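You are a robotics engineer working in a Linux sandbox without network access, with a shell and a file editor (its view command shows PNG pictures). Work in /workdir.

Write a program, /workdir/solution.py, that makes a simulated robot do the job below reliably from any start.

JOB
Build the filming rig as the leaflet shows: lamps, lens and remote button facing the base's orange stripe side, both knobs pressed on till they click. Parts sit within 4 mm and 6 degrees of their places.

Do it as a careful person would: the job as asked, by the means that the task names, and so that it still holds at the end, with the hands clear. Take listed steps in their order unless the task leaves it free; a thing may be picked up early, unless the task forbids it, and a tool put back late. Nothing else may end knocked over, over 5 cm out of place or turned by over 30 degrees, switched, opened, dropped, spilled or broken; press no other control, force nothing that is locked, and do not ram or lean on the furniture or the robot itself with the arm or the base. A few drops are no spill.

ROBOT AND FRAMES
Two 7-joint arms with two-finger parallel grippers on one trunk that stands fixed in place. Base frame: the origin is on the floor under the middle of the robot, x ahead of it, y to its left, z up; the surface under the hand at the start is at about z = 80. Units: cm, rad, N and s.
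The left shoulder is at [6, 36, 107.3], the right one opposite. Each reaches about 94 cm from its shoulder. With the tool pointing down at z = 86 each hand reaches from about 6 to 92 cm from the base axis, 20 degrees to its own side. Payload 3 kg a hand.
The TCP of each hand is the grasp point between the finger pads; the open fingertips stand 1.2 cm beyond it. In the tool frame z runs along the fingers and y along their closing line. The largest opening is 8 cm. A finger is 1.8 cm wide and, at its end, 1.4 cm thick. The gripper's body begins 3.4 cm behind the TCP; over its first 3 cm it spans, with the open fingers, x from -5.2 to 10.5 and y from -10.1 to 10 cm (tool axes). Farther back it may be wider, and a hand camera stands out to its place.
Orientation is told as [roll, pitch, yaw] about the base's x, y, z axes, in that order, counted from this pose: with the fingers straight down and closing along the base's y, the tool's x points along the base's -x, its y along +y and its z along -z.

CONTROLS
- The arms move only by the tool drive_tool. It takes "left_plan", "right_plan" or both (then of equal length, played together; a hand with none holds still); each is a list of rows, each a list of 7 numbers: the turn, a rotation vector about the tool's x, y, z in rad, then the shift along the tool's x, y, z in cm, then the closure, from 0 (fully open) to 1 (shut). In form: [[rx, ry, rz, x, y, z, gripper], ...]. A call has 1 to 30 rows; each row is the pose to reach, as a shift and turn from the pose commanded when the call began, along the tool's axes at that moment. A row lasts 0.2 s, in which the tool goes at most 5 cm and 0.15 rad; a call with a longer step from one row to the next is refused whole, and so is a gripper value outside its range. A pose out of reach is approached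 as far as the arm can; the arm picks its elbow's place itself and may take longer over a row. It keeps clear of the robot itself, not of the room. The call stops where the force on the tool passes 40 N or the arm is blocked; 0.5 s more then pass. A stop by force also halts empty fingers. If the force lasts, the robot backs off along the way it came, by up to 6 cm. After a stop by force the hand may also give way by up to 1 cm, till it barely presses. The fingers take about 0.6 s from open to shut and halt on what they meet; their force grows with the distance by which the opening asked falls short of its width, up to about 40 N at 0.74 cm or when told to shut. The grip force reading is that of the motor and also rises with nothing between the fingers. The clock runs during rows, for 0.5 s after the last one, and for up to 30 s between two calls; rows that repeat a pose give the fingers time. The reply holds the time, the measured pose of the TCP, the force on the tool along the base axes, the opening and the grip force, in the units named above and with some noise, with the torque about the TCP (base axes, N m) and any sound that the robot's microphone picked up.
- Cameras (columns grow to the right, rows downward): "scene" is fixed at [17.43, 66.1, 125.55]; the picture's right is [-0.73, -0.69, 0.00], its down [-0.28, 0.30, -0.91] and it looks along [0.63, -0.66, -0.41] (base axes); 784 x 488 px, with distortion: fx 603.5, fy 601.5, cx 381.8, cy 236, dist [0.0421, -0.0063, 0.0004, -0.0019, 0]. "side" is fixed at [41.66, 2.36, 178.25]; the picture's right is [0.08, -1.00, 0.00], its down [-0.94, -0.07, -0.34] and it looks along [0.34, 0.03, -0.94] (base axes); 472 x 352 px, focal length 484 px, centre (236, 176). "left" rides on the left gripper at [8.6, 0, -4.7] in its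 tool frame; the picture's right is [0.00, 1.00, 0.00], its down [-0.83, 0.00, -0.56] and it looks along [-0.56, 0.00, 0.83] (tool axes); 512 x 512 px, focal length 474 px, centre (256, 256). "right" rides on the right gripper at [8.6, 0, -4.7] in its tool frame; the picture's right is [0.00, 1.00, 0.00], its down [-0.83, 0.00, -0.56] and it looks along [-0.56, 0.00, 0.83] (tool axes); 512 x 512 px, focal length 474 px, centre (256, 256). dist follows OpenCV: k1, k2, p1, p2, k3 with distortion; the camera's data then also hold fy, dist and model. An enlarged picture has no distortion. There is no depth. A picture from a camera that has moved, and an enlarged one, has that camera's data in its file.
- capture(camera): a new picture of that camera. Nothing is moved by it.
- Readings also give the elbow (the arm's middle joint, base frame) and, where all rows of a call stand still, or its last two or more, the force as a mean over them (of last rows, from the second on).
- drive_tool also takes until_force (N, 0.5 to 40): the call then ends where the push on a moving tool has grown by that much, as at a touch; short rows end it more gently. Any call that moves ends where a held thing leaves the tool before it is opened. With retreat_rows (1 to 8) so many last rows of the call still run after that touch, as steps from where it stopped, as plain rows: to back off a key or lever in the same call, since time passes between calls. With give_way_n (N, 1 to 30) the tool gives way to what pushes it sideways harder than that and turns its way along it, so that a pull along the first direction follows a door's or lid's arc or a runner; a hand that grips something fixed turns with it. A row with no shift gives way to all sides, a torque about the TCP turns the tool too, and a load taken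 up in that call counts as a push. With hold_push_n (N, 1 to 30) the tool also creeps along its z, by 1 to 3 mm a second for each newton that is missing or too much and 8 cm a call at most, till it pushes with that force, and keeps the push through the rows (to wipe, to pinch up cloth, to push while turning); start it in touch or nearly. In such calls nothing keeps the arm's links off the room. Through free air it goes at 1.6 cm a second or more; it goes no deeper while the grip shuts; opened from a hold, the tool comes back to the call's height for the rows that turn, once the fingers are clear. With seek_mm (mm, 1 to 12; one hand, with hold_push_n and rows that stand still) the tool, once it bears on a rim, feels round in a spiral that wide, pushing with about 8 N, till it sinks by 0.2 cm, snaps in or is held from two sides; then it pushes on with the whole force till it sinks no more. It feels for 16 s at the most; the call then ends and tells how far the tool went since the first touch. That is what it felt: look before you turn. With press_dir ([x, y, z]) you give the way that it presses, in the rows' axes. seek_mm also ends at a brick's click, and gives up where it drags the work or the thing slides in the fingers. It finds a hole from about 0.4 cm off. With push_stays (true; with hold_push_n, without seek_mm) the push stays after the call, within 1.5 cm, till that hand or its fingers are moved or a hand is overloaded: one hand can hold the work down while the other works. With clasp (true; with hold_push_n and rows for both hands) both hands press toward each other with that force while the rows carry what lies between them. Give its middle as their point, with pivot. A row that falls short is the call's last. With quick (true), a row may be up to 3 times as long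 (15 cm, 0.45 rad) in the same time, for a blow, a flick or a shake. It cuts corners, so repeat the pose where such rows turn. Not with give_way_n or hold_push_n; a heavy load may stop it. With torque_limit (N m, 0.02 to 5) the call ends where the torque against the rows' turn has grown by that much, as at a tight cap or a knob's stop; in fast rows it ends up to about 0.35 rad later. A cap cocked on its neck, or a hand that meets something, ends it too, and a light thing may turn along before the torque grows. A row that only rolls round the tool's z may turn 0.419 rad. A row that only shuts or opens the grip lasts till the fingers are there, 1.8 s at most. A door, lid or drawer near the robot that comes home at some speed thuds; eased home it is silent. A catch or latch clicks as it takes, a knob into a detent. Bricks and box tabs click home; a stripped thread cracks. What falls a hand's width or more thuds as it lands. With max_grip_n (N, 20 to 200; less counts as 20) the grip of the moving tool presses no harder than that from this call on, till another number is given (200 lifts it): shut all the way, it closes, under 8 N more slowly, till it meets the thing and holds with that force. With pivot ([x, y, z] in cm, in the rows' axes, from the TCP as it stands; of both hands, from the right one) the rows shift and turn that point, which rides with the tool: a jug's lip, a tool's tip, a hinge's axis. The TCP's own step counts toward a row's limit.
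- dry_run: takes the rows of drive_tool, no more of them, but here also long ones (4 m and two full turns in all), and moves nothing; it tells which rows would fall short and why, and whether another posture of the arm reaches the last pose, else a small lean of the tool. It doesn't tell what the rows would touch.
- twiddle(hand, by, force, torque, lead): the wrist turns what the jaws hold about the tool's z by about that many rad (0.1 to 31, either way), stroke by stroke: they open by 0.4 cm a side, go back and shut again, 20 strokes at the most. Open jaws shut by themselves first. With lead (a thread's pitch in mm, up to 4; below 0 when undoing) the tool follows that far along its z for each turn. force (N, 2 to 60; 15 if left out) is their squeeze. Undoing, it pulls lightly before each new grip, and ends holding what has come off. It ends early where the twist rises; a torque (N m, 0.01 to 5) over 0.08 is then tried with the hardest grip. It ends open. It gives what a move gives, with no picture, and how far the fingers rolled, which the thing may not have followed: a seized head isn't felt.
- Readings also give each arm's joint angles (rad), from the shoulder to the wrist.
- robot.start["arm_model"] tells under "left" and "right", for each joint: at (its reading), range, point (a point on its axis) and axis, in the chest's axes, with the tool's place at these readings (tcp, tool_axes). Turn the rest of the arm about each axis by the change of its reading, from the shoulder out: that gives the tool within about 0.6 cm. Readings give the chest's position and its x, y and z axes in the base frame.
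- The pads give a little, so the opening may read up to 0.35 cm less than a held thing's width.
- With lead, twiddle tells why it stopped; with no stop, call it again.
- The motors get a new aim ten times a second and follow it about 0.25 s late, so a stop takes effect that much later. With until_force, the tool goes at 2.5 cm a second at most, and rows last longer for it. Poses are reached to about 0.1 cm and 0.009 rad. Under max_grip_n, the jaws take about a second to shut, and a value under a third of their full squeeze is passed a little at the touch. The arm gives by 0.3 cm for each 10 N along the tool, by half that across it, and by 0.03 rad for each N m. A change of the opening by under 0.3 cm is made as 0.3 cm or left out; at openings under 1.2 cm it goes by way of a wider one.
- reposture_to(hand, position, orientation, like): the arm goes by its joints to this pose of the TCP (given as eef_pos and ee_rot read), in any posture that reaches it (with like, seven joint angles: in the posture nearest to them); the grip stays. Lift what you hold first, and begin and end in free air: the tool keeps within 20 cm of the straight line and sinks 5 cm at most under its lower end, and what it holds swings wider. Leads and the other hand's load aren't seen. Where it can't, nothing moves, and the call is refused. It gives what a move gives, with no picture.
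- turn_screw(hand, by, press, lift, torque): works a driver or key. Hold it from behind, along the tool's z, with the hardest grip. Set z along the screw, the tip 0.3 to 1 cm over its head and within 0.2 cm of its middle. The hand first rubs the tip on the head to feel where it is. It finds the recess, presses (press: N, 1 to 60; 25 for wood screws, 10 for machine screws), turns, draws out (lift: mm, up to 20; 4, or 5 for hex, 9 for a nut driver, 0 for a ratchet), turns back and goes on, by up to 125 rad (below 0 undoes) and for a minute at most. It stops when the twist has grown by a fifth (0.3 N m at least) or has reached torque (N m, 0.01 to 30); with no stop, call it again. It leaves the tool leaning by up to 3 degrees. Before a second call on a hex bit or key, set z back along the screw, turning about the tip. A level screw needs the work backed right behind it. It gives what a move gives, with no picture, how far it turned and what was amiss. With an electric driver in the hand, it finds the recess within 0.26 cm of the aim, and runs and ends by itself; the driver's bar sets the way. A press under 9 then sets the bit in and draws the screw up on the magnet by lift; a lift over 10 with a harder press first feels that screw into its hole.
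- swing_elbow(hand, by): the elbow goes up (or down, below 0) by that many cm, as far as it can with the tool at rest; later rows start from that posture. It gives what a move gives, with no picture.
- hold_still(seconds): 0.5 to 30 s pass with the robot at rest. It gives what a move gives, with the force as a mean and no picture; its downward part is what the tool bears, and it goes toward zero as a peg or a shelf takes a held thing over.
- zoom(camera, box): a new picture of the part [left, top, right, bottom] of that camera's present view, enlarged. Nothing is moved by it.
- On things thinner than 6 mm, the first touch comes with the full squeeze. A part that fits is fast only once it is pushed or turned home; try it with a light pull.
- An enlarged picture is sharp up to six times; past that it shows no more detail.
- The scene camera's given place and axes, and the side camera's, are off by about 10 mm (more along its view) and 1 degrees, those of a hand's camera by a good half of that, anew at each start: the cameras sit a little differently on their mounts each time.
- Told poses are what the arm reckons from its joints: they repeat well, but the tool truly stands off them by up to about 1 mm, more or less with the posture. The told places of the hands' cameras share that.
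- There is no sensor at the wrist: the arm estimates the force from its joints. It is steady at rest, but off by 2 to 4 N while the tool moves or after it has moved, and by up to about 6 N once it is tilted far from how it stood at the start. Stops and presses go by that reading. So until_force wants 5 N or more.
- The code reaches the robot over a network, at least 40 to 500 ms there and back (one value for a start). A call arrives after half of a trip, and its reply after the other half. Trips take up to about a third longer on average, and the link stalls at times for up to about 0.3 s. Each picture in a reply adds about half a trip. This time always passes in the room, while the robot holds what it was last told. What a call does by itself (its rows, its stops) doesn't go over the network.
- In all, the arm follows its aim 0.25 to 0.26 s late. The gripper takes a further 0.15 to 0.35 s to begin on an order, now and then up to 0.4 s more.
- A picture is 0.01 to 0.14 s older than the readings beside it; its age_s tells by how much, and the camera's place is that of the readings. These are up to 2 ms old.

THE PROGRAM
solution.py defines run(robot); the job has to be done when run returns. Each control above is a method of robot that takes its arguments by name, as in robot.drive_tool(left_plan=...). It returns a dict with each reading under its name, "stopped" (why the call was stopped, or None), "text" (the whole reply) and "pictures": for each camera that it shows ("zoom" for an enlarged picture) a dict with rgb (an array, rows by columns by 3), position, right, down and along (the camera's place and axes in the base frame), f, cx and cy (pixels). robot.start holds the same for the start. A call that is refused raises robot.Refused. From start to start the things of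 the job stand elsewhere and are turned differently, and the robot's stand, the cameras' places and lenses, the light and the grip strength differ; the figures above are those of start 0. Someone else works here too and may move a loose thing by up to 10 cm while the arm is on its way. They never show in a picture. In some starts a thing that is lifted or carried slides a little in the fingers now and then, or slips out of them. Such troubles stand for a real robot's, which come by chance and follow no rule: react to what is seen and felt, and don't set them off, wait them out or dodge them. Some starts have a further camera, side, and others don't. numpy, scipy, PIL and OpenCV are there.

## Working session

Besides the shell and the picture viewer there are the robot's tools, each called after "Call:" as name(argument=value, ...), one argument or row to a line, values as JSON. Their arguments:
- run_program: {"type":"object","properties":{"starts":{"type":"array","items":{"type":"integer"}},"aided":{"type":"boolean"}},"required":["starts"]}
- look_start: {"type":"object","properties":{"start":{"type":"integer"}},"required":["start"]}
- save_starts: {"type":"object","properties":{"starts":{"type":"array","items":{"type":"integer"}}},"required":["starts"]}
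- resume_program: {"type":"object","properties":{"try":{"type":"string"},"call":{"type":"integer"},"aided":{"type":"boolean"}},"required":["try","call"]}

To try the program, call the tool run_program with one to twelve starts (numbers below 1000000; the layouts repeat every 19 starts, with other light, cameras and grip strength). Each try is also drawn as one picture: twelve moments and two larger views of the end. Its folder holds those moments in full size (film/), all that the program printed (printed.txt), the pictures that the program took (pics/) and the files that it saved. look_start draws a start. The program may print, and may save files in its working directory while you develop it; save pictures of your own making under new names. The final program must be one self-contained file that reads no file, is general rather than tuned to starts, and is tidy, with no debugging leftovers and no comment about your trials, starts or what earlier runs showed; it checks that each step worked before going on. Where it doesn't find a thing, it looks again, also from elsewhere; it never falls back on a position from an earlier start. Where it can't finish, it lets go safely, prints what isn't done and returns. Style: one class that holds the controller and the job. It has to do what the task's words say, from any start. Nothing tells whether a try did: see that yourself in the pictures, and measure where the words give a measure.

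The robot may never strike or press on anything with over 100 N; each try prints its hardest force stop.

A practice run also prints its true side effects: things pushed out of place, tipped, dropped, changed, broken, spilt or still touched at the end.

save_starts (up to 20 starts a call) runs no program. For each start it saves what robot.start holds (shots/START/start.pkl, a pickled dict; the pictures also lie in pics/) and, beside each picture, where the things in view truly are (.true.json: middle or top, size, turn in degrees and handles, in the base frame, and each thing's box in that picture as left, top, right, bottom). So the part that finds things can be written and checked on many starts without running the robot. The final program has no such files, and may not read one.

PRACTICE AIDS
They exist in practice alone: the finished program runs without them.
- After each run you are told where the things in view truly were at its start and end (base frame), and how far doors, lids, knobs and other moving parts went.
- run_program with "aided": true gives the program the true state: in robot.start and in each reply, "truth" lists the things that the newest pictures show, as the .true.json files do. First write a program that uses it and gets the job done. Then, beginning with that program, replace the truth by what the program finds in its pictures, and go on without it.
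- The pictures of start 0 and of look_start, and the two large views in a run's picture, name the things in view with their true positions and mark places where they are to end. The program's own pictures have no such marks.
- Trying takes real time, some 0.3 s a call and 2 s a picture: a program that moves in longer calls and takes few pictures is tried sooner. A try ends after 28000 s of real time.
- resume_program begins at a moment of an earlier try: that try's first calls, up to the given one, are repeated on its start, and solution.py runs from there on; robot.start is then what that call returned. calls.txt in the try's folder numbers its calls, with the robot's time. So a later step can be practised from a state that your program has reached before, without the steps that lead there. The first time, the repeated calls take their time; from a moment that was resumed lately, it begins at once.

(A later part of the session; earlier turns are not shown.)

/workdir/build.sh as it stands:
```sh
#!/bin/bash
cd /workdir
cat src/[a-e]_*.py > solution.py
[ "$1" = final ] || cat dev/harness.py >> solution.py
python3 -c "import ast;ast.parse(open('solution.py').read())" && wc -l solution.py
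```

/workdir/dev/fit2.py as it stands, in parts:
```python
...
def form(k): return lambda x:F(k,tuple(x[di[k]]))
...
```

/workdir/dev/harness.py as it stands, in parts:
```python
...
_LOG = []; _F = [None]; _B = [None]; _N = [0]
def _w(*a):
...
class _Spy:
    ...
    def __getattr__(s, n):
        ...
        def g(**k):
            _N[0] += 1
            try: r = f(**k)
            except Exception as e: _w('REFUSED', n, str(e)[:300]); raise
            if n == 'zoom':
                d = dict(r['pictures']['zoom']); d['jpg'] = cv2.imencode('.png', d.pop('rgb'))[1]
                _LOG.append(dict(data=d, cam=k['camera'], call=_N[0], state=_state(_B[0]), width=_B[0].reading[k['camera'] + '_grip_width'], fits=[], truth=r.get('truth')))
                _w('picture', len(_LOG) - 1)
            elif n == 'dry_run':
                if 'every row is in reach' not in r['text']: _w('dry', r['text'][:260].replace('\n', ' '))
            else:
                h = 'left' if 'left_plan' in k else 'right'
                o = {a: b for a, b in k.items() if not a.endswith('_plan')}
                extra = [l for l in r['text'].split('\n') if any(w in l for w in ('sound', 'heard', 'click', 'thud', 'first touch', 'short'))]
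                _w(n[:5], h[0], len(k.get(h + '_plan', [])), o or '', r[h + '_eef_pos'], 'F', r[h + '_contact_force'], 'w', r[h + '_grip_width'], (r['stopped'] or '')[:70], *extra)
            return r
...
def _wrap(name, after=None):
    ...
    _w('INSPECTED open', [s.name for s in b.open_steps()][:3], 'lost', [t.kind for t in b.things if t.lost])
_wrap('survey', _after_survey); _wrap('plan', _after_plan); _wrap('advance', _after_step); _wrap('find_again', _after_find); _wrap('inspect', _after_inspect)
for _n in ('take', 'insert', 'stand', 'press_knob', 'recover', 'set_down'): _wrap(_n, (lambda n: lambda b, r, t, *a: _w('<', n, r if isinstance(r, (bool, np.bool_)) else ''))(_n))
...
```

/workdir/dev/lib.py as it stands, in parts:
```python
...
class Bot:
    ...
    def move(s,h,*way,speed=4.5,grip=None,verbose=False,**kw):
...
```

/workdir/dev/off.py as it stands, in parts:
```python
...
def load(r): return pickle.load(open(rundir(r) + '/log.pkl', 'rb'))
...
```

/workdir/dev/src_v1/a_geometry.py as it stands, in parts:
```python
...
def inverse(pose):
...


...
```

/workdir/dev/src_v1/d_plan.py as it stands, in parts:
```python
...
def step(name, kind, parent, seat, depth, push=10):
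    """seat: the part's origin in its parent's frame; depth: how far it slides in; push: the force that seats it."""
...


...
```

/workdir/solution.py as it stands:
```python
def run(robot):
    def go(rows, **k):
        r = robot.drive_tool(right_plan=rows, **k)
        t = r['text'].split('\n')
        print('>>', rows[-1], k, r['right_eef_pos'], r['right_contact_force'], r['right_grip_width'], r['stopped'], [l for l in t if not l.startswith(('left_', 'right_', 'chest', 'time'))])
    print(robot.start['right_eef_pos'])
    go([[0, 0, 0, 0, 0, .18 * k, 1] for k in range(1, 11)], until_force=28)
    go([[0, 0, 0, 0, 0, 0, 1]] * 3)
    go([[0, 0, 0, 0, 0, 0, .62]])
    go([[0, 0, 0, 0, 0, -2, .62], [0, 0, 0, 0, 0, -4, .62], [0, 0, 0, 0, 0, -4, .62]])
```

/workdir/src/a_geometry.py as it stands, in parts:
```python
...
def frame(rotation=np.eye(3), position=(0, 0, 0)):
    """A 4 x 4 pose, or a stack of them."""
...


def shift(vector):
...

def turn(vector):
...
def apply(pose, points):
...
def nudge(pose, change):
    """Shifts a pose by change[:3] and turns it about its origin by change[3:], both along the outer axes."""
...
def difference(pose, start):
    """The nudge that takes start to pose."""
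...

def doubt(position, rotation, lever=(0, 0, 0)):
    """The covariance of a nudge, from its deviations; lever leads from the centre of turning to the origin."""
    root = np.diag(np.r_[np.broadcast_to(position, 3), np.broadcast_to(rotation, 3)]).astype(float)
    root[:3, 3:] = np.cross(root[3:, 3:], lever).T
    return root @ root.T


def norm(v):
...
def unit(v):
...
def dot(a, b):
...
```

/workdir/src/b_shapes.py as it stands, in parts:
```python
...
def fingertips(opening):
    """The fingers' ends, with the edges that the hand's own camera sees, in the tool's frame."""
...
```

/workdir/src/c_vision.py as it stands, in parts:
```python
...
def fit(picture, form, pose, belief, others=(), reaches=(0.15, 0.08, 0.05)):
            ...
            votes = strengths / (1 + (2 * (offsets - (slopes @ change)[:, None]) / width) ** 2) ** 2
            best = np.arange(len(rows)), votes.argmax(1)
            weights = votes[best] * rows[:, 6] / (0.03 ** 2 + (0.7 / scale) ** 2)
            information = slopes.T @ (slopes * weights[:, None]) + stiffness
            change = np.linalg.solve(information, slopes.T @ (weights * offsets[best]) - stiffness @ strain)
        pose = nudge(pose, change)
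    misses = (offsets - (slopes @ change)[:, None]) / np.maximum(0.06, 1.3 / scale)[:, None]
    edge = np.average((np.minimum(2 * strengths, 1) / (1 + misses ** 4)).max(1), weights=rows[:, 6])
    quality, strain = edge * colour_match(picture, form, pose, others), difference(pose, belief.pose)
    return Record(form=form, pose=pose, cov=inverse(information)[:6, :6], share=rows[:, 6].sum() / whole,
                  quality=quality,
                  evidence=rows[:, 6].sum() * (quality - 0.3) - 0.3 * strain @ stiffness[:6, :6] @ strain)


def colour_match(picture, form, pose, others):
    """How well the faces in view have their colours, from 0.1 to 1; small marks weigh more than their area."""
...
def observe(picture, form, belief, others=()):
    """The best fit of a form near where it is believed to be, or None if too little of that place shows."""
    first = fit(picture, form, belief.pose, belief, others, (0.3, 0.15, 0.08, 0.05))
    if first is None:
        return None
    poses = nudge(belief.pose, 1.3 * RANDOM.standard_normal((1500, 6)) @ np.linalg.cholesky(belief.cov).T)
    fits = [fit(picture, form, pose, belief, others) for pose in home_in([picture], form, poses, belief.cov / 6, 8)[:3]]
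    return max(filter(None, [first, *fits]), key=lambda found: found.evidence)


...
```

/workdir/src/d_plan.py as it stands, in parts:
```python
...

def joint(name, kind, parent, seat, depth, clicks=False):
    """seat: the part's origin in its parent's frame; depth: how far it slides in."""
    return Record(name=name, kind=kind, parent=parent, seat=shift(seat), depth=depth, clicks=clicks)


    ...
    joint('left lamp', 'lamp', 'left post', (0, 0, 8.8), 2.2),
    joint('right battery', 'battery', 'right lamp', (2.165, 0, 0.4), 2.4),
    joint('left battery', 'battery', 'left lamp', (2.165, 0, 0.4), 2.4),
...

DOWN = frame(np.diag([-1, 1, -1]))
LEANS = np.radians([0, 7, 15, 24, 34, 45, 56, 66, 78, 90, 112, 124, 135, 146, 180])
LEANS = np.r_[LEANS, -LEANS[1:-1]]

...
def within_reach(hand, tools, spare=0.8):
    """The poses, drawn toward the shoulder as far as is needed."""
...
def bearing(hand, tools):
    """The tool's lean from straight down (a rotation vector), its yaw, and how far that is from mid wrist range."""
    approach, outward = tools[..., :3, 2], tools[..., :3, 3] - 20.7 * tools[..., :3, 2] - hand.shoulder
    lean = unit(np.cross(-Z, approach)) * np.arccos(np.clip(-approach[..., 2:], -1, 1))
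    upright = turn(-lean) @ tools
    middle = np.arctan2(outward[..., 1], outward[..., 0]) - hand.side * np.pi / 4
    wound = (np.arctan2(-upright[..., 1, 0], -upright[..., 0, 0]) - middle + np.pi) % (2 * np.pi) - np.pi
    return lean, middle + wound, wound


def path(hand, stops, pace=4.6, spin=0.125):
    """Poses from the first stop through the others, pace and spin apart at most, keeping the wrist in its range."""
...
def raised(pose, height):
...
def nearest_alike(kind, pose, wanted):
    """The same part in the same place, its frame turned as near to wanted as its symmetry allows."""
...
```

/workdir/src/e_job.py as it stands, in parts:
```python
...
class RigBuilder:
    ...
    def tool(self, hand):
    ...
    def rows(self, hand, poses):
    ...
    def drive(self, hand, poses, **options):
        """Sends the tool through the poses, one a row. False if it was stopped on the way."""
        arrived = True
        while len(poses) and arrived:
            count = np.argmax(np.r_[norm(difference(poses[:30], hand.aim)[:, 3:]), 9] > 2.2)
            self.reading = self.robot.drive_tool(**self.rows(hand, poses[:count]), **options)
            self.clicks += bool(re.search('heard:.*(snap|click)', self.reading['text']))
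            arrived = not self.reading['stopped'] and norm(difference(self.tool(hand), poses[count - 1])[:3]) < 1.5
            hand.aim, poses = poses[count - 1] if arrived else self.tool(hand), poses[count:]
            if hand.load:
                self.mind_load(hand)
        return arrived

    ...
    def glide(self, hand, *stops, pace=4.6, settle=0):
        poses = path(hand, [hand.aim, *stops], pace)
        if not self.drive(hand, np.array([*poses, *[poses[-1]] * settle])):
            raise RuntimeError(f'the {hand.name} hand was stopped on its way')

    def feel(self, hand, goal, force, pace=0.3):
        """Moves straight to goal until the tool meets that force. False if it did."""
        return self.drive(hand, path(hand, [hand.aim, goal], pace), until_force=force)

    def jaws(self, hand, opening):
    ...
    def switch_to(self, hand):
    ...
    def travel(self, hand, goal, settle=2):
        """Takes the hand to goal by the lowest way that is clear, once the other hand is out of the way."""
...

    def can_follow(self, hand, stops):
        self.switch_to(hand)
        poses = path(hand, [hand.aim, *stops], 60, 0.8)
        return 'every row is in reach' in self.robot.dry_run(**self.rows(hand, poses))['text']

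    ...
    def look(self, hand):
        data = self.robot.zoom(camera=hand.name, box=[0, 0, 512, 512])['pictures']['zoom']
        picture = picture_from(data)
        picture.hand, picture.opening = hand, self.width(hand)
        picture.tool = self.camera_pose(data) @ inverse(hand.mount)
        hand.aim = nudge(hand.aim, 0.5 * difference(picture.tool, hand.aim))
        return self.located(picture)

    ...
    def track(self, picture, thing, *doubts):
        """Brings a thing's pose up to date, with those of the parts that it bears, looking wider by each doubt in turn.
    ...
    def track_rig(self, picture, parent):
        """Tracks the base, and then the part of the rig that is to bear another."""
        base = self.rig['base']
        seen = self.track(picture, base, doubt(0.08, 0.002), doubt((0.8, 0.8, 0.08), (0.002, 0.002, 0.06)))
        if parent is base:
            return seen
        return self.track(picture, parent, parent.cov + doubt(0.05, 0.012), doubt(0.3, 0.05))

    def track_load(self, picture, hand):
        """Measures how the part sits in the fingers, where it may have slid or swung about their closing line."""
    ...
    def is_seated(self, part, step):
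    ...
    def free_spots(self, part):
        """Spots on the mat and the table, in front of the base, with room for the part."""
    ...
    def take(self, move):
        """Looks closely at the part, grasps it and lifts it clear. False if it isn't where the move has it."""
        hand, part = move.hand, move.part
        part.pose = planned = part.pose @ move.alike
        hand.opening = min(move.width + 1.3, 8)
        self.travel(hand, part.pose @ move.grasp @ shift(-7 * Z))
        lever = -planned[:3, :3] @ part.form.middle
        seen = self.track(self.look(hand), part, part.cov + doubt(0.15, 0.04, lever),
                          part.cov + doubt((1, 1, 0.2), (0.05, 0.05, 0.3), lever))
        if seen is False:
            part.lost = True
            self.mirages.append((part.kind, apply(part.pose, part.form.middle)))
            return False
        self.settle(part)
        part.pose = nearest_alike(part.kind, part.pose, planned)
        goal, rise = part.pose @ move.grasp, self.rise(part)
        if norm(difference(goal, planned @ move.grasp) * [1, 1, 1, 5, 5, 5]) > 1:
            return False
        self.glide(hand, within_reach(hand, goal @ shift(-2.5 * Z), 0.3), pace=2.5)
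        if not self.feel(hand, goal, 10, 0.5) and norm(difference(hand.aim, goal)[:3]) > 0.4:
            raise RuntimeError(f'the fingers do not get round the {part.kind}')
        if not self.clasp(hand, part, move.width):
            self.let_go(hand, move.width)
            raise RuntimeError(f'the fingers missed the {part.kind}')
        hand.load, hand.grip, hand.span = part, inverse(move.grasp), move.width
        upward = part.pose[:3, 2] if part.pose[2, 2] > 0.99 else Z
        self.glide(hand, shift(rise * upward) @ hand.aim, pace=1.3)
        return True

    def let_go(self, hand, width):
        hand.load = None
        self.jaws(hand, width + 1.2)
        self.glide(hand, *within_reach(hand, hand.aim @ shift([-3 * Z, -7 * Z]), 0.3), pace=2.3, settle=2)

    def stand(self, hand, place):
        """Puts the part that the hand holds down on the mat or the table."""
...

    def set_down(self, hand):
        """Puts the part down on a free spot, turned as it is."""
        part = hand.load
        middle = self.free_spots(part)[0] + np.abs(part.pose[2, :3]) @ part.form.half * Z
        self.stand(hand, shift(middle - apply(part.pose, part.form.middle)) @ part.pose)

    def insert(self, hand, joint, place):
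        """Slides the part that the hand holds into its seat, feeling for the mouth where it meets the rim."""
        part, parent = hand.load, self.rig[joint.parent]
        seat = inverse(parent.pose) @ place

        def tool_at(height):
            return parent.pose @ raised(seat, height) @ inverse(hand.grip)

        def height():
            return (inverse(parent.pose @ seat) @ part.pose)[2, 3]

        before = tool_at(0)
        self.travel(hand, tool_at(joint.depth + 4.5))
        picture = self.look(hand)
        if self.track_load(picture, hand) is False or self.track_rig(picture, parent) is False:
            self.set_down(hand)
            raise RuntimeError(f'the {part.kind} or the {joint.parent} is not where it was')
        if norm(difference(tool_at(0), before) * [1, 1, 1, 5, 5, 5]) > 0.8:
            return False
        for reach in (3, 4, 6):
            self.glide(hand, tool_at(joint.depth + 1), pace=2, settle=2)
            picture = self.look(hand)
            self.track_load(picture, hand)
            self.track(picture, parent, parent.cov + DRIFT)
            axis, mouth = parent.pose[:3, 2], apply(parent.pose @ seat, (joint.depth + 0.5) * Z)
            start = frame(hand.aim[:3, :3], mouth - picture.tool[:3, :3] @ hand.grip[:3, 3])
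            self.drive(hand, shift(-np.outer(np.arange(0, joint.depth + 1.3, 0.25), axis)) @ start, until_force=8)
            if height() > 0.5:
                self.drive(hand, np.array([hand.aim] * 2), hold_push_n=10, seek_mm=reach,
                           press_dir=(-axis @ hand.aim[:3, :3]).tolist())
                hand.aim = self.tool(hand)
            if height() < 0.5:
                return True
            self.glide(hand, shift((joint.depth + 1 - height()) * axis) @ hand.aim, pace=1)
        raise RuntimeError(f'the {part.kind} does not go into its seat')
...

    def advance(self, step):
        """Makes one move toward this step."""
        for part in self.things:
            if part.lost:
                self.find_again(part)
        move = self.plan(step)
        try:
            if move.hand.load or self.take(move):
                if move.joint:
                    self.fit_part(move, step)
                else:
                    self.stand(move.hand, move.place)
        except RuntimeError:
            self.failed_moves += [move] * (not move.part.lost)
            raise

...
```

View /tmp/a.png

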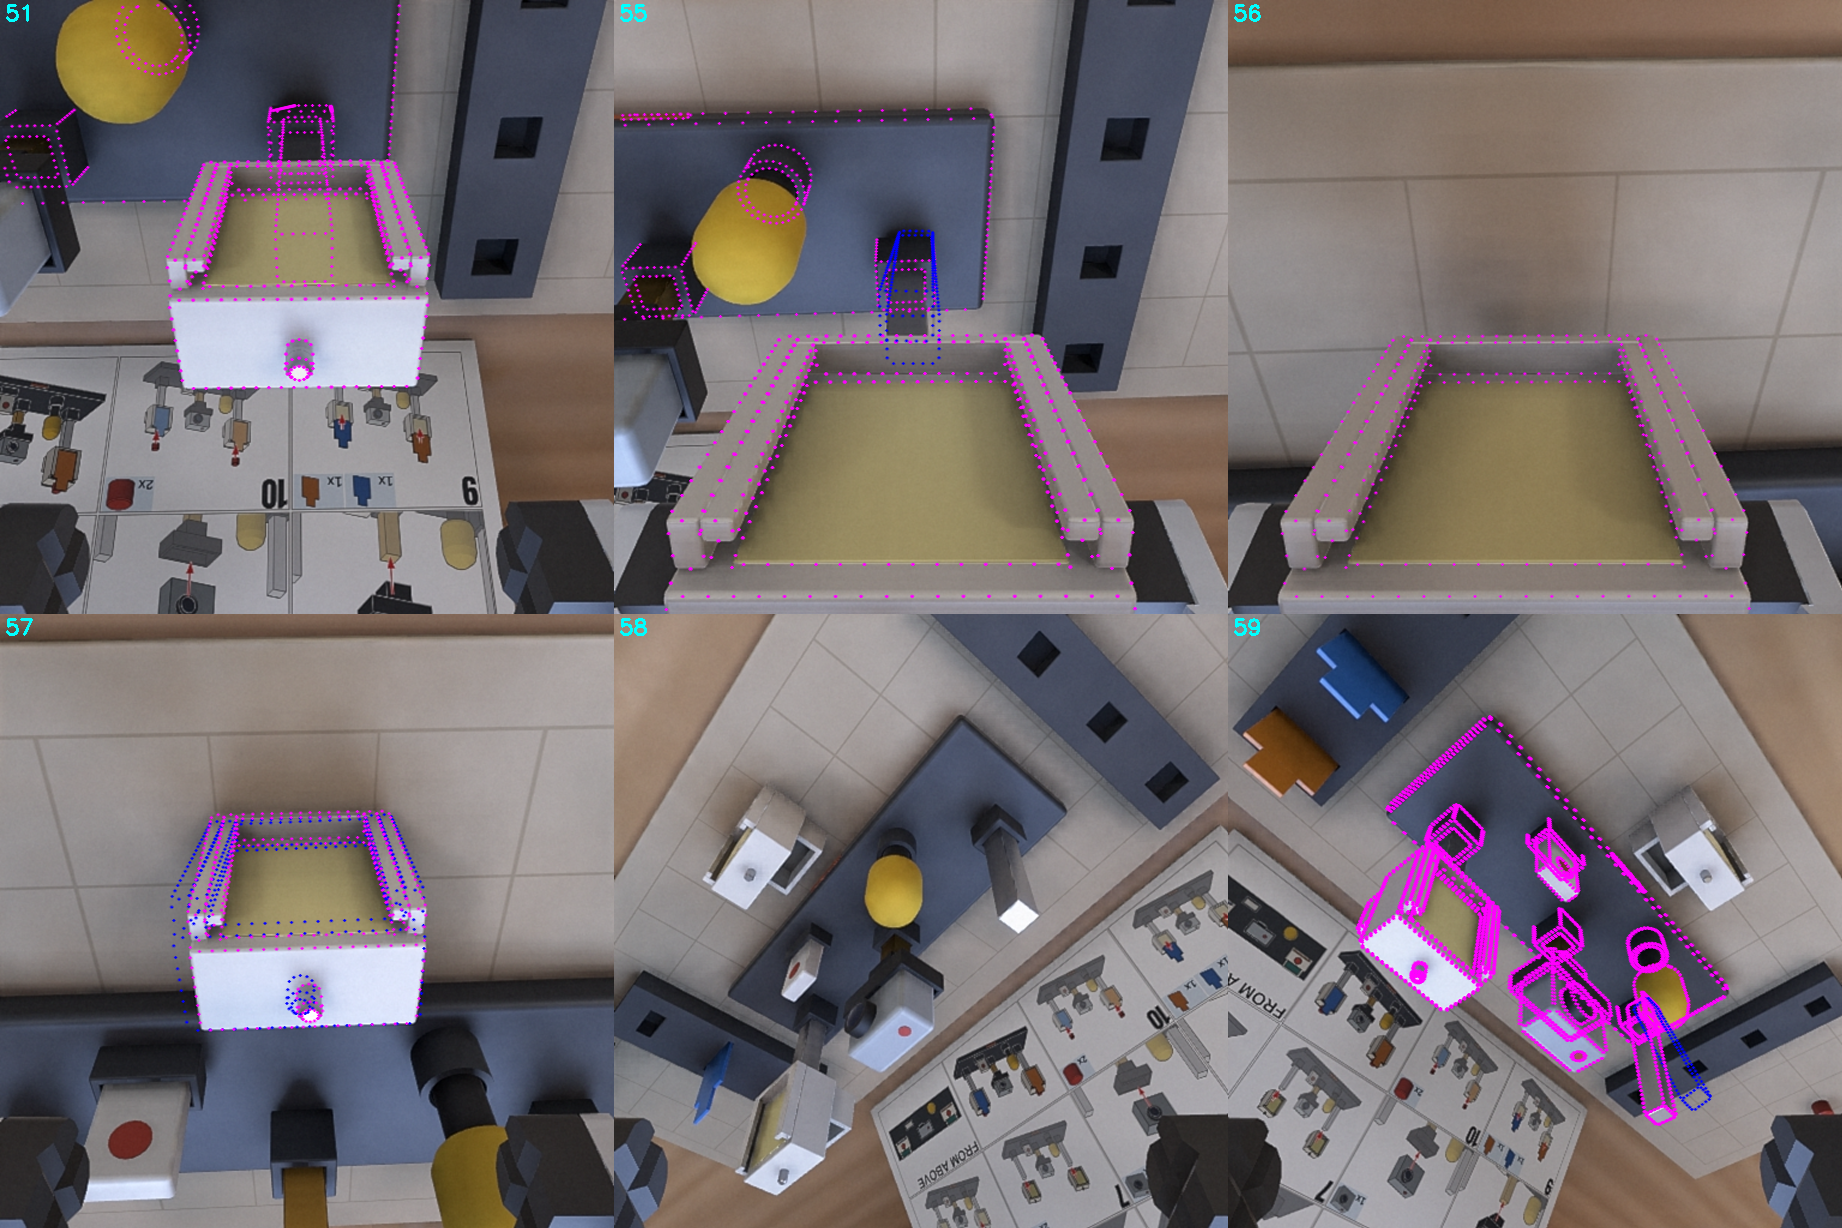

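```bash
cd /workdir && sed -n 352,432p runs/014_start2/trace.txt | cut -c1-200
```

```text
[ 416.4 c215]   obs long post q0.78 s0.50 d[ 0.    0.01 -0.  ] [-0.1  0.   0. ] sd[0.08 0.03 0.11]
[ 416.4 c216] drive l 14 {'until_force': 8} [79.15, 16.03, 95.78] F [0.5, 0.1, 1.6] w 5.6 stopped in row 14 (left hand): the force on the tool changed by as muc
[ 421.6 c216] < insert True
[ 421.6 c217] drive l 1  [79.15, 16.04, 95.78] F [0.5, 0.0, 1.9] w 6.79 
[ 423.1 c218] drive l 6  [79.08, 16.08, 102.75] F [-0.3, 0.5, -0.6] w 6.79 
[ 425.2 c219] picture 55
[ 425.2 c219]   obs base q0.75 s0.24 d[-0.01  0.03 -0.05] [-0. -0. -0.] sd[0.02 0.01 0.04]
[ 425.2 c219]   obs long post q0.54 s0.18 d[-0.01 -0.02 -0.  ] [0.2 0.  0. ] sd[0.09 0.04 0.12]
[ 425.2 c219]   obs long post q0.57 s0.91 d[-0.75 -0.09 -0.33] [  0.7 -12.8  -0.8] sd[0.06 0.04 0.22]
[ 425.2 c219]   obs lamp q0.68 s1.00 d[ 0.01 -0.01 -0.03] [-0.2  0.4 -0.3] sd[0.03 0.01 0.05]
[ 425.2 c219]   obs lamp q0.68 s1.00 d[ 0.01 -0.01 -0.04] [-0.2  0.4 -0.3] sd[0.04 0.01 0.06]
[ 425.2 c219] DONE left lamp [ 0.05 -0.   -0.01] [-0.4  0.4 -0.2] abs [79.81 16.05 94.26] [-0.   0.3  0.1]
[ 425.2 c220] drive l 11  [40.14, 45.05, 114.15] F [0.0, 0.9, 0.3] w 6.79 
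[ 435.8 c221] PLAN right battery right cost 3.0 w3.8  [0.7 0.  4.6] [  0. -15.] 0 23.8 -> [ -0. -15.] 0 3.3 cpu 5.2
[ 435.8 c222] drive r 10  [65.9, -31.0, 91.84] F [2.0, 0.8, 0.5] w 5.08 
[ 439.9 c223] picture 56
[ 439.9 c223]   obs battery q0.90 s1.00 d[ 0.09 -0.1   0.12] [-0.2  0.3 -0.4] sd[0.06 0.02 0.06]
[ 439.9 c224] drive r 2  [67.08, -31.03, 87.48] F [0.4, 1.3, 1.3] w 5.08 
[ 442.2 c225] drive r 6 {'until_force': 10} [67.69, -30.99, 85.02] F [0.7, 0.7, 3.0] w 5.08 
[ 444.3 c226] drive r 1  [67.7, -31.01, 85.05] F [0.5, -1.5, 0.8] w 3.77 
[ 445.8 c227] drive r 2  [67.6, -31.02, 87.49] F [-1.0, -0.1, -0.2] w 3.77 
[ 447.1 c227] < take True
[ 447.1 c228] drive r 14  [81.96, -5.85, 102.76] F [2.7, 0.7, 0.4] w 3.77 
[ 450.9 c229] picture 57
[ 450.9 c229]   obs battery q0.98 s0.66 d[-0.19 -0.02 -0.01] [-0.1  0.7  0.1] sd[0.05 0.01 0.03]
[ 450.9 c229]   obs base None
[ 450.9 c229]   obs lamp q0.76 s0.76 d[ 0.04 -0.08  0.08] [ 0.1 -0.   0.3] sd[0.02 0.02 0.03]
[ 450.9 c230] drive r 4  [82.31, -6.03, 100.57] F [6.5, 0.7, 15.3] w 3.77 
[ 453.6 c231] picture 58
[ 453.6 c231]   obs battery q0.16 s0.44 d[ 0. -0.  0.] [-0.  0.  0.] sd[0.15 0.07 0.09]
[ 453.6 c231]   obs battery q0.96 s0.45 d[-1.57 -0.01  1.  ] [ 0.  21.3  0.1] sd[0.08 0.01 0.04]
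[ 453.6 c231]   obs lamp q0.19 s0.80 d[ 0.01 -0.02 -0.01] [ 0. -0.  0.] sd[0.03 0.02 0.04]
[ 453.6 c232] drive r 15 {'until_force': 8} [83.73, -6.15, 95.91] F [5.9, -0.2, -0.6] w 3.77 stopped in row 9 (right hand): the force on the tool changed by as muc
[ 458.3 c233] drive r 2 {'hold_push_n': 10, 'seek_mm': 3, 'press_dir': [0.2770185265569822, -0.003971493990469368, 0.9608563696930378]} [84.55, -6.13, 95.44] F [2.8, 1.9, 7.0] w 3.77  the right tool w
[ 467.4 c234] drive r 3  [84.51, -6.23, 97.77] F [0.8, -0.5, 0.9] w 3.77 
[ 468.9 c235] drive r 5  [82.49, -6.21, 98.67] F [9.8, 0.6, 2.8] w 3.77 
[ 470.8 c236] picture 59
[ 470.8 c236]   obs battery None
[ 470.8 c236]   obs lamp q0.28 s0.45 d[ 0.02 -0.   -0.09] [ 0. -0. -0.] sd[0.03 0.02 0.02]
[ 470.8 c237] drive r 15 {'until_force': 8} [82.73, -6.23, 96.87] F [8.5, 0.6, -0.5] w 3.77 stopped in row 10 (right hand): the force on the tool changed by as mu
[ 474.7 c238] drive r 2 {'hold_push_n': 10, 'seek_mm': 4, 'press_dir': [0.6160217579230554, -0.004327615592849497, 0.787717249721415]} [83.63, -6.06, 96.37] F [3.3, 1.3, 7.6] w 3.77  the right tool we
[ 488.6 c239] drive r 3  [83.63, -6.12, 98.38] F [2.6, -0.1, -1.4] w 3.77 
[ 490.1 c240] drive r 3  [82.46, -6.18, 98.53] F [9.4, 0.3, 0.3] w 3.77 
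[ 491.6 c241] picture 60
[ 491.6 c241]   obs battery None
[ 491.6 c241]   obs lamp q0.26 s0.43 d[-0.01 -0.03  0.01] [-0. -0. -0.] sd[0.03 0.02 0.01]
[ 491.6 c242] drive r 15 {'until_force': 8} [82.62, -6.1, 96.97] F [7.5, -0.8, -0.4] w 3.77 stopped in row 9 (right hand): the force on the tool changed by as muc
[ 495.3 c243] drive r 2 {'hold_push_n': 10, 'seek_mm': 6, 'press_dir': [0.6168113528216342, 0.001184015633414389, 0.7871101277059811]} [82.77, -5.93, 96.59] F [5.9, -2.7, 7.8] w 3.77  the right tool w
[ 512.9 c244] drive r 3  [82.69, -5.85, 98.32] F [3.7, -1.5, -0.6] w 3.77 
[ 514.5 c244] EXC in insert RuntimeError('the battery does not go into its seat')
[ 514.5 c244] EXC in advance RuntimeError('the battery does not go into its seat')
[ 514.5 c245] drive r 5 {'until_force': 20} [82.61, -5.89, 100.34] F [0.7, -0.7, -0.4] w 3.77 
[ 516.4 c245] < recover 
[ 516.4 c246] PLAN right battery right cost 5.6 w3.8 STATION [56. 16. 80.] [0.923 0.006 4.247] [  1. -38.] 1 8.4 -> [ 26. -26.] 45 16.7 cpu 1.4
[ 516.4 c247] drive r 16  [56.67, 16.63, 86.65] F [2.3, 0.5, 1.4] w 3.77 
[ 522.3 c248] picture 61
[ 522.3 c248]   obs battery q0.33 s0.42 d[0.04 0.04 0.54] [-0.7  0.7 -0. ] sd[0.12 0.13 0.04]
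[ 522.3 c248]   obs battery q0.98 s0.44 d[-1.11 -1.12  0.93] [-16.9  16.8  -0. ] sd[0.06 0.06 0.04]
[ 522.3 c249] drive r 4  [56.69, 16.58, 85.67] F [-2.5, 0.7, 13.9] w 3.77 
[ 527.3 c250] drive r 8 {'until_force': 6} [56.7, 16.66, 85.53] F [2.0, 1.8, 1.3] w 3.77 stopped in row 4 (right hand): the force on the tool changed by as muc
[ 528.9 c251] drive r 1  [56.71, 16.66, 85.56] F [2.7, 2.0, 4.8] w 4.96 
[ 530.3 c252] drive r 6  [52.54, 12.41, 89.2] F [0.5, 2.5, 3.2] w 4.96 
[ 532.3 c253] picture 62
[ 532.3 c253]   obs battery q0.05 s1.00 d[0.02 0.05 0.24] [-0.5  0.   0. ] sd[0.13 0.1  0.04]
[ 532.3 c253]   obs battery q0.31 s0.83 d[-0.77  0.33 -3.12] [ 19.2 -15.1   7.1] sd[0.27 0.42 0.06]
[ 532.3 c253] < stand 
[ 532.3 c254] drive r 14  [40.02, -45.07, 113.76] F [0.5, 0.4, 2.1] w 4.96 
[ 538.8 c255] drive l 8  [45.26, 25.26, 108.23] F [0.1, 0.5, 0.2] w 8.0 
[ 542.0 c256] picture 63
[ 542.0 c257] drive l 12  [43.63, 8.97, 108.11] F [0.5, 0.4, -0.7] w 8.0 
[ 546.2 c258] picture 64
[ 546.2 c258] FOUND battery [54.19 14.2  80.67] [ 35.6 -84.7  35.7] cpu 8
[ 546.2 c259] drive l 8  [39.94, 44.96, 114.01] F [-0.2, -0.9, 0.7] w 8.0 
[ 566.2 c260] PLAN right battery right cost 3.2 w3.8  [0.7 0.  4.6] [ 9. 11.] 141 25.6 -> [  0. -15.] 0 3.3 cpu 9.8
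[ 566.2 c261] drive r 18  [54.16, -24.13, 94.43] F [0.5, 0.9, 4.5] w 4.96 
[ 571.9 c262] drive r 5  [56.51, -20.6, 91.16] F [1.2, 1.2, 2.2] w 4.96 
[ 573.8 c263] picture 65
[ 573.8 c263]   obs battery q0.92 s1.00 d[0.11 0.12 0.03] [-0.5 -0.1  0.7] sd[0.04 0.04 0.06]
[ 573.8 c264] drive r 2  [55.76, -19.8, 86.79] F [0.7, 1.6, 2.9] w 4.96 
[ 576.2 c265] drive r 6 {'until_force': 10} [55.26, -19.38, 84.45] F [0.8, 1.5, 3.6] w 4.96 
[ 579.0 c266] drive r 1  [55.31, -19.34, 84.44] F [0.6, 1.7, 2.0] w 3.77 
```

```bash
cd /workdir && for s in 13 18 14; do n=$(grep -n "slipped" runs/014_start$s/trace.txt | head -1 | cut -d: -f1); echo == $s; sed -n "$((n-7)),$((n+1))p" runs/014_start$s/trace.txt | grep -v obs| cut -c1-200; grep FOUND runs/014_start$s/trace.txt; done; grep -B6 -A3 "snap" runs/014_start6/trace.txt | head -30 | cut -c1-200
```

```text
== 13
[ 227.9 c124] drive l 2  [86.41, 36.05, 86.36] F [0.4, -1.9, -0.2] w 7.49 
[ 229.3 c125] drive l 6 {'until_force': 10} [86.73, 36.01, 83.87] F [0.6, 0.5, -0.4] w 7.49 
[ 231.1 c126] drive l 1  [86.78, 36.03, 83.92] F [1.3, -0.5, -2.3] w 6.12 
[ 232.8 c127] drive l 2  [86.69, 36.07, 86.4] F [0.3, -2.1, -1.9] w 6.12 
[ 233.8 c127] < take True
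[ 233.8 c128] drive l 13  [86.05, 33.38, 99.06] F [1.6, 0.8, 0.1] w 0.0 stopped in row 4 (left hand): the held thing left the tool; the comman
[ 235.3 c128] EXC in insert RuntimeError('the cradle slipped out of the fingers')
[ 235.3 c128] EXC in advance RuntimeError('the cradle slipped out of the fingers')
[ 257.9 c138] FOUND cradle [83.55 36.94 82.22] [ 103.8   11.4 -136. ] cpu 9
== 18
[ 272.9 c121] drive l 10  [77.48, 30.99, 90.32] F [-0.6, -0.4, 0.8] w 7.55 
[ 278.7 c122] picture 36
[ 278.7 c123] drive l 2  [77.11, 31.01, 85.95] F [-1.4, 0.1, 1.9] w 7.55 
[ 281.1 c124] drive l 6 {'until_force': 10} [76.79, 31.05, 83.41] F [-0.8, -0.1, 1.2] w 7.55 
[ 283.3 c125] drive l 1  [76.79, 31.05, 83.42] F [-0.8, -0.2, 1.0] w 6.16 
[ 285.3 c126] drive l 2  [76.77, 31.03, 85.92] F [-0.1, 1.0, 0.0] w 5.15 stopped in row 2 (left hand): the held thing left the tool; the comman
[ 286.9 c126] EXC in take RuntimeError('the cradle slipped out of the fingers')
[ 286.9 c126] EXC in advance RuntimeError('the cradle slipped out of the fingers')
[ 308.5 c135] FOUND cradle [76.89 30.98 82.17] [ 0.   0.2 -0.4] cpu 6
[ 866.1 c350] FOUND lamp [85.57 -6.98 85.21] [ -52.3 -135.4   17.5] cpu 153
== 14
[ 634.0 c294] drive r 2  [62.11, -29.99, 87.26] F [1.7, 1.1, 0.2] w 4.96 
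[ 635.7 c295] drive r 6 {'until_force': 10} [62.12, -29.99, 84.79] F [1.2, -1.4, 0.5] w 4.96 
[ 637.6 c296] drive r 1  [62.11, -29.98, 84.8] F [1.2, -1.1, 0.5] w 3.77 
[ 639.1 c297] drive r 2  [62.09, -29.99, 87.27] F [2.2, -0.5, -0.7] w 2.81 
[ 640.2 c297] < take True
[ 640.2 c298] drive r 11  [62.08, -29.97, 87.47] F [1.6, 0.2, -0.8] w 0.0 stopped in row 1 (right hand): the held thing left the tool; the comma
[ 640.9 c298] EXC in stand RuntimeError('the battery slipped out of the fingers')
[ 640.9 c298] EXC in advance RuntimeError('the battery slipped out of the fingers')
[ 662.8 c307] FOUND battery [ 61.69 -30.15  83.05] [-0.1  0.  -0.3] cpu 3
[ 473.5 c277]   obs knob q0.68 s0.39 d[ 0.01  0.   -0.  ] [-0.  -0.1  0. ] sd[0.08 0.02 0.07]
[ 473.5 c277]   obs knob q0.69 s0.40 d[ 0.03  0.   -0.02] [-0.  0.  0.] sd[0.27 0.02 0.27]
[ 473.5 c277]   obs knob q0.69 s0.40 d[ 0.03  0.   -0.01] [ 0. -0.  0.] sd[0.28 0.02 0.29]
[ 473.5 c277]   obs lamp q0.62 s0.72 d[ 0.04 -0.03  0.01] [-0.  0. -0.] sd[0.03 0.01 0.03]
[ 473.5 c278] drive r 9 {'until_force': 8} [69.83, -26.0, 98.85] F [0.6, -1.4, 0.0] w 1.63 stopped in row 9 (right hand): the force on the tool changed by as muc
[ 477.0 c278] < insert True
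[ 477.0 c279] drive r 10 {'until_force': 28} [69.96, -25.95, 98.66] F [-1.5, -1.1, 25.9] w 1.63  heard: snap
[ 479.6 c280] drive r 1  [69.91, -25.94, 98.71] F [-0.3, -0.5, -1.9] w 3.03 
[ 481.9 c281] drive r 6  [70.14, -26.08, 103.98] F [-0.9, -1.1, -1.4] w 3.03 
[ 483.7 c281] EXC in press_knob RuntimeError('the right hand was stopped on its way')
```

```bash
cd /workdir && python3 - <<'E'
import re
p='src/e_job.py'; s=open(p).read()
def rep(a,b,cnt=1):
    global s
    assert s.count(a)==cnt,(a,s.count(a))
    s=s.replace(a,b)
rep("""            arrived = not self.reading['stopped'] and norm(difference(self.tool(hand), poses[count - 1])[:3]) < 1.5
""","""            arrived = not self.reading['stopped'] and 'out of reach' not in self.reading['text']
""")
rep("""        hand.aim = nudge(hand.aim, 0.5 * difference(picture.tool, hand.aim))
""","""        hand.aim = nudge(picture.tool, np.clip(difference(hand.aim, picture.tool) / 2, -SLACK, SLACK))
""")
rep("""        seen = self.track(picture, base, doubt(0.08, 0.002), doubt((0.8, 0.8, 0.08), (0.002, 0.002, 0.06)))
        if parent is base:
            return seen
        return self.track(picture, parent, parent.cov + doubt(0.05, 0.012), doubt(0.3, 0.05))
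""","""        seen = self.track(picture, base, doubt(0.08, 0.002), doubt((0.8, 0.8, 0.08), (0.002, 0.002, 0.06)))
        if parent is base:
            return seen
        return self.track(picture, parent, parent.cov + doubt(0.05, 0.012), doubt(0.2, 0.025))
""")
rep("""    def let_go(self, hand, width):
        hand.load = None
        self.jaws(hand, width + 1.2)
""","""    def let_go(self, hand, width):
        hand.load, hand.opening = None, min(width + 1.2, 8)
        self.drive(hand, path(hand, [hand.aim, self.tool(hand)]))
""")
a=s.index("    def set_down(self, hand):"); b=s.index("    def advance(self, step):")
s=s[:a]+'''    def set_down(self, hand):
        """Puts the part down on a free spot, on the face that is lowest."""
        part = hand.load
        upward = np.abs(part.pose[2, :3]).argmax()
        pose = turn(tipping(part.pose[:3, upward] * np.sign(part.pose[2, upward]), Z)) @ part.pose
        middle = self.free_spots(part)[0] + part.form.half[upward] * Z
        self.stand(hand, shift(middle - apply(pose, part.form.middle)) @ pose)

    def insert(self, hand, joint, place):
        """Slides the part that the hand holds into its seat, feeling for the mouth where it meets the rim.

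        False if the part or its seat turns out to be placed so differently that the move needs planning anew.
        """
        part, parent = hand.load, self.rig[joint.parent]
        seat = inverse(parent.pose) @ place

        def tool_over(gap):
            return parent.pose @ shift(joint.aside * X + (joint.depth + gap) * Z) @ seat @ inverse(hand.grip)

        def height():
            return (inverse(parent.pose @ seat) @ part.pose)[2, 3]

        planned = tool_over(1)
        self.travel(hand, tool_over(4.5))
        for reach in (None, 3, 4, 6):
            picture = self.look(hand)
            seen = self.track_load(picture, hand), self.track_rig(picture, parent)
            if seen[0] is False or (seen[1] is False and not reach):
                self.set_down(hand)
                raise RuntimeError(f'the {part.kind} or the {joint.parent} is not where it was')
            if not close(tool_over(1), planned, 0.8):
                return False
            if reach:
                axis, mouth = parent.pose[:3, 2], apply(parent.pose @ seat, (joint.depth + 0.5) * Z)
                start = frame(hand.aim[:3, :3], mouth - picture.tool[:3, :3] @ hand.grip[:3, 3])
                self.drive(hand, shift(-np.outer(np.arange(0, joint.depth + 1.3, 0.25), axis)) @ start, until_force=8)
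                if height() > 0.5:
                    self.drive(hand, np.array([hand.aim] * 2), hold_push_n=10, seek_mm=reach,
                               press_dir=(-axis @ hand.aim[:3, :3]).tolist())
                    hand.aim = shift(-0.5 * axis) @ self.tool(hand)
                if height() < max(0.5, joint.depth - 0.8):
                    return True
                self.glide(hand, shift((joint.depth + 1.5 - height()) * axis) @ hand.aim, pace=1)
            if not self.feel(hand, tool_over(1), 10, 0.5, settle=2):
                break
        raise RuntimeError(f'the {part.kind} does not go into its seat')

    def press_knob(self, hand, axis, clicks):
        """Presses the knob that the hand holds till it clicks; failing that, presses on its top with the fingertips."""
        knob = hand.load
        if self.clicks == clicks:
            self.feel(hand, shift(-1.8 * axis) @ hand.aim, 28, 0.2)
        if self.clicks == clicks:
            self.let_go(hand, hand.span)
            self.jaws(hand, 0)
            top = frame(hand.aim[:3, :3], apply(knob.pose, 1.5 * Z) - 1.15 * hand.aim[:3, 2])
            self.glide(hand, shift(1.2 * axis) @ top, pace=2)
            self.feel(hand, shift(-2.5 * axis) @ top, 35, 0.2)
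            self.glide(hand, shift(1.2 * axis) @ top, pace=1)
        if self.clicks == clicks:
            raise RuntimeError('the knob does not click')

    def fit_part(self, move, step):
        """Seats the part that the hand holds, lets go of it, and looks whether it stays."""
        hand, part, joint, clicks = move.hand, move.part, move.joint, self.clicks
        parent = self.rig[joint.parent]
        if not self.insert(hand, joint, move.place):
            return
        if joint.clicks:
            self.press_knob(hand, parent.pose[:3, 2], clicks)
        seat = parent.pose @ joint.seat
        part.pose, part.cov = seat @ inverse(nearest_alike(part.kind, seat, part.pose)) @ seat, doubt(0.1, 0.03)
        if joint is step:
            part.step, self.rig[step.name] = step, part
        self.let_go(hand, move.width)
        picture = self.look(hand)
        self.track_rig(picture, self.rig['base'])
        seen = self.track(picture, part, part.cov, doubt((0.3, 0.3, 1), 0.08))
        if not joint.clicks and (seen is False or not self.is_seated(part, joint)):
            raise RuntimeError(f'the {part.kind} does not seem to be in its seat')
        self.failed_moves.clear()

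'''+s[b:]
rep("""        part.pose, part.cov = seat @ inverse(nearest_alike(part.kind, seat, part.pose)) @ seat, doubt(0.1, 0.03)
""","""        part.pose, part.cov = seat, doubt(0.1, 0.03)
""")
rep("""        seat = parent.pose @ joint.seat
        part.pose, part.cov = seat, doubt(0.1, 0.03)
""","""        part.pose, part.cov = parent.pose @ joint.seat, doubt(0.1, 0.03)
""")
rep("""        if norm(difference(goal, planned @ move.grasp) * [1, 1, 1, 5, 5, 5]) > 1:
""","""        if not close(goal, planned @ move.grasp, 1):
""")
rep("""    def feel(self, hand, goal, force, pace=0.3):
        \"\"\"Moves straight to goal until the tool meets that force. False if it did.\"\"\"
        return self.drive(hand, path(hand, [hand.aim, goal], pace), until_force=force)
""","""    def feel(self, hand, goal, force, pace=0.3, settle=0):
        \"\"\"Moves straight to goal until the tool meets that force. False if it did.\"\"\"
        return self.drive(hand, path(hand, [hand.aim, goal, *[goal] * settle], pace), until_force=force)
""")
rep("""        poses = path(hand, [hand.aim, *stops], pace)
        if not self.drive(hand, np.array([*poses, *[poses[-1]] * settle])):
""","""        if not self.drive(hand, path(hand, [hand.aim, *stops, *stops[-1:] * settle], pace)):
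""")
open(p,'w').write(s)

p='src/a_geometry.py'; s=open(p).read()
rep('''def doubt(position''','''def close(pose, other, within):
    """Are two poses within so many cm of each other, with a turn counted at an arm of 5 cm?"""
    return norm(difference(pose, other) * [1, 1, 1, 5, 5, 5]) < within


def tipping(start, end):
    """The rotation vector that takes one direction to another the shortest way."""
    return unit(np.cross(start, end)) * np.arccos(np.clip(dot(start, end), -1, 1))[..., None]


def doubt(position''')
open(p,'w').write(s)

p='src/d_plan.py'; s=open(p).read()
rep("""    lean = unit(np.cross(-Z, approach)) * np.arccos(np.clip(-approach[..., 2:], -1, 1))
""","""    lean = tipping(-Z, approach)
""")
rep('''def joint(name, kind, parent, seat, depth, clicks=False):
    """seat: the part's origin in its parent's frame; depth: how far it slides in."""
    return Record(name=name, kind=kind, parent=parent, seat=shift(seat), depth=depth, clicks=clicks)
''','''def joint(name, kind, parent, seat, depth, aside=0, clicks=False):
    """seat: the part's origin in its parent's frame; depth: how far it slides in; aside: its way round the parent."""
    return Record(name=name, kind=kind, parent=parent, seat=shift(seat), depth=depth, aside=aside, clicks=clicks)
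''')
rep("(2.165, 0, 0.4), 2.4)","(2.165, 0, 0.4), 2.4, aside=0.5)",2)
rep("DOWN = frame(np.diag([-1, 1, -1]))\n","DOWN = frame(np.diag([-1, 1, -1]))\nSLACK = np.repeat([0.06, 0.005], 3)\n")
open(p,'w').write(s)

p='src/c_vision.py'; s=open(p).read()
rep("""    quality, strain = edge * colour_match(picture, form, pose, others), difference(pose, belief.pose)
    return Record(form=form, pose=pose, cov=inverse(information)[:6, :6], share=rows[:, 6].sum() / whole,
                  quality=quality,
                  evidence=rows[:, 6].sum() * (quality - 0.3) - 0.3 * strain @ stiffness[:6, :6] @ strain)
""","""    quality, strain = edge * colour_match(picture, form, pose, others), difference(pose, belief.pose)
    surprise, seen = strain @ stiffness[:6, :6] @ strain, rows[:, 6].sum()
    return Record(form=form, pose=pose, cov=inverse(information)[:6, :6], share=seen / whole, quality=quality,
                  surprise=surprise, evidence=seen * (quality - 0.3) - 0.3 * surprise)
""")
rep("""    return max(filter(None, [first, *fits]), key=lambda found: found.evidence)
""","""    return max([first] + [found for found in fits if found and found.surprise < 20], key=lambda found: found.evidence)
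""")
open(p,'w').write(s)
E
grep -n "def track(" -A8 src/e_job.py; python3 - <<'E'
import json,glob
f=sorted(glob.glob('/workdir/shots/0/pics/*true.json'))[0]
print(json.load(open(f)).__class__, str(json.load(open(f)))[:1500])
E
```

```text
261:    def track(self, picture, thing, *doubts):
262-        """Brings a thing's pose up to date, with those of the parts that it bears, looking wider by each doubt in turn.
263-
264-        False if it isn't there, None if too little of its place shows.
265-        """
266-        best = None
267-        for cov in doubts:
268-            found = observe(picture, thing.form, Record(pose=thing.pose, cov=cov), self.known(thing))
269-            if found and found.share > 0.15 and (not best or found.quality > max(best.quality + 0.1, 0.5)):
<class 'dict'> {'time_s': 0.0, 'things': [{'name': 'rig base', 'centre': [77.3, 5.0, 82.5], 'size': [30.0, 10.0, 4.0], 'yaw': -90.0, 'tilt': 0, 'foot_top_z': [80.5, 84.5], 'box': [0, 233, 96, 327]}, {'name': 'long post', 'centre': [67.3, 25.5, 86.4], 'size': [1.6, 1.6, 11.0], 'yaw': -90.0, 'tilt': 0, 'foot_top_z': [80.9, 91.9], 'box': [75, 182, 136, 268]}, {'name': 'long post', 'centre': [79.3, 25.5, 86.4], 'size': [1.6, 1.6, 11.0], 'yaw': -90.0, 'tilt': 0, 'foot_top_z': [80.9, 91.9], 'box': [109, 297, 154, 388]}, {'name': 'short post', 'centre': [73.3, 25.5, 84.4], 'size': [1.6, 1.6, 7.0], 'yaw': -90.0, 'tilt': 0, 'foot_top_z': [80.9, 87.9], 'box': [108, 244, 145, 299]}, {'name': 'lamp head', 'centre': [68.0, 34.0, 84.0], 'size': [5.6, 5.4, 7.0], 'yaw': -90.0, 'tilt': 0, 'foot_top_z': [80.5, 87.5], 'box': [185, 159, 263, 233]}, {'name': 'battery pack', 'centre': [66.8, -25.0, 83.1], 'size': [3.8, 1.6, 5.2], 'yaw': -90.0, 'tilt': 0, 'foot_top_z': [80.5, 85.7]}, {'name': 'orange filter', 'centre': [82.0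, -16.5, 84.8], 'size': [4.7, 0.3, 7.8], 'yaw': -90.0, 'tilt': 4, 'foot_top_z': [80.9, 88.7]}, {'name': 'lamp head', 'centre': [78.0, 34.0, 84.0], 'size': [5.6, 5.4, 7.0], 'yaw': -90.0, 'tilt': 0, 'foot_top_z': [80.5, 87.5], 'box': [196, 258, 262, 330]}, {'name': 'battery pack', 'centre': [57.2, -18.2, 80.8], 'size': [3.8, 1.6, 5.2], 'yaw': -93.0, 'tilt': 90, 'foot_top_z': [80.0, 81.6]}, {'name': 'blue filter', 'centre': [75.5, -16.5, 84.8], 'size': [4.7, 0.3, 7.8], 'yaw': -90.0, 'tilt': 4, 'f
```

```bash
cd /workdir && python3 - <<'E'
p='dev/harness.py'; s=open(p).read()
def rep(a,b,cnt=1):
    global s
    assert s.count(a)==cnt,(a,s.count(a))
    s=s.replace(a,b)
rep("h = 'left' if 'left_plan' in k else 'right'","h = k.get('hand') or ('left' if 'left_plan' in k else 'right')")
rep("o = {a: b for a, b in k.items() if not a.endswith('_plan')}","o = {a: b for a, b in k.items() if not a.endswith('_plan') and a != 'press_dir'}")
rep("'w', r[h + '_grip_width'], (r['stopped'] or '')[:70], *extra)","'w', r[h + '_grip_width'], 'j', np.round(r[h + '_joint angles'], 1).tolist(), (r['stopped'] or '')[:50], *extra)")
rep("_wrap('survey', _after_survey);","""_NAMES = {'base': 'rig base', 'lamp': 'lamp head', 'battery': 'battery pack'}
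def _true(t):
    tr = _LOG and _LOG[-1]['truth']
    if not tr: return ''
    tr = tr['things'] if isinstance(tr, dict) else tr
    m = apply(t.pose, t.form.middle); c = [x for x in tr if _NAMES.get(t.kind, t.kind) in x['name']]
    if not c: return 'no truth'
    x = min(c, key=lambda x: norm(m - x['centre'])); e = m - x['centre']
    return f"err {e.round(2)} tilt {x['tilt']}/{np.degrees(np.arccos(np.clip(t.pose[2, 2], -1, 1))):.0f}" + (' BIG' if norm(e) > .45 else '')
def _after_track(b, r, t, picture, thing, *d):
    if b.mat is not None and _true(thing): _w('  trk', thing.kind, r, _true(thing))
_wrap('track', _after_track)
_wrap('survey', _after_survey);""")
open(p,'w').write(s)
p='src/e_job.py'; s=open(p).read()
rep('''    def can_follow(self, hand, stops):
        self.switch_to(hand)
''','''    def unwind(self, hand):
        """Takes the hand home and the arm back to its first posture, if its upper arm has wound itself round."""
        joints = f'{hand.name}_joint angles'
        if abs(self.reading[joints][2]) > 1.5:
            self.drive(hand, path(hand, [hand.aim, within_reach(hand, raised(hand.aim, 114 - hand.aim[2, 3]))]))
            self.drive(hand, path(hand, [hand.aim, hand.home]))
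            self.reading = self.robot.reposture_to(hand=hand.name, position=hand.home[:3, 3].tolist(),
                                                   orientation=[0, 0, 0], like=self.robot.start[joints])
            hand.aim = hand.home

    def can_follow(self, hand, stops):
        self.switch_to(hand)
        self.unwind(hand)
''')
open(p,'w').write(s)
E
./build.sh && python3 -c "
import json,glob
n=set()
for f in glob.glob('/workdir/shots/0/pics/*true.json'):
    n|={t['name'] for t in json.load(open(f))['things']}
print(n)"
```

```text
1504 solution.py
{'stick microphone', 'lamp knob', 'blue filter', 'lamp head', 'shutter remote', 'camera cradle', 'microphone windshield', 'pocket camera', 'battery pack', 'rig base', 'short post', 'orange filter', 'long post'}
```

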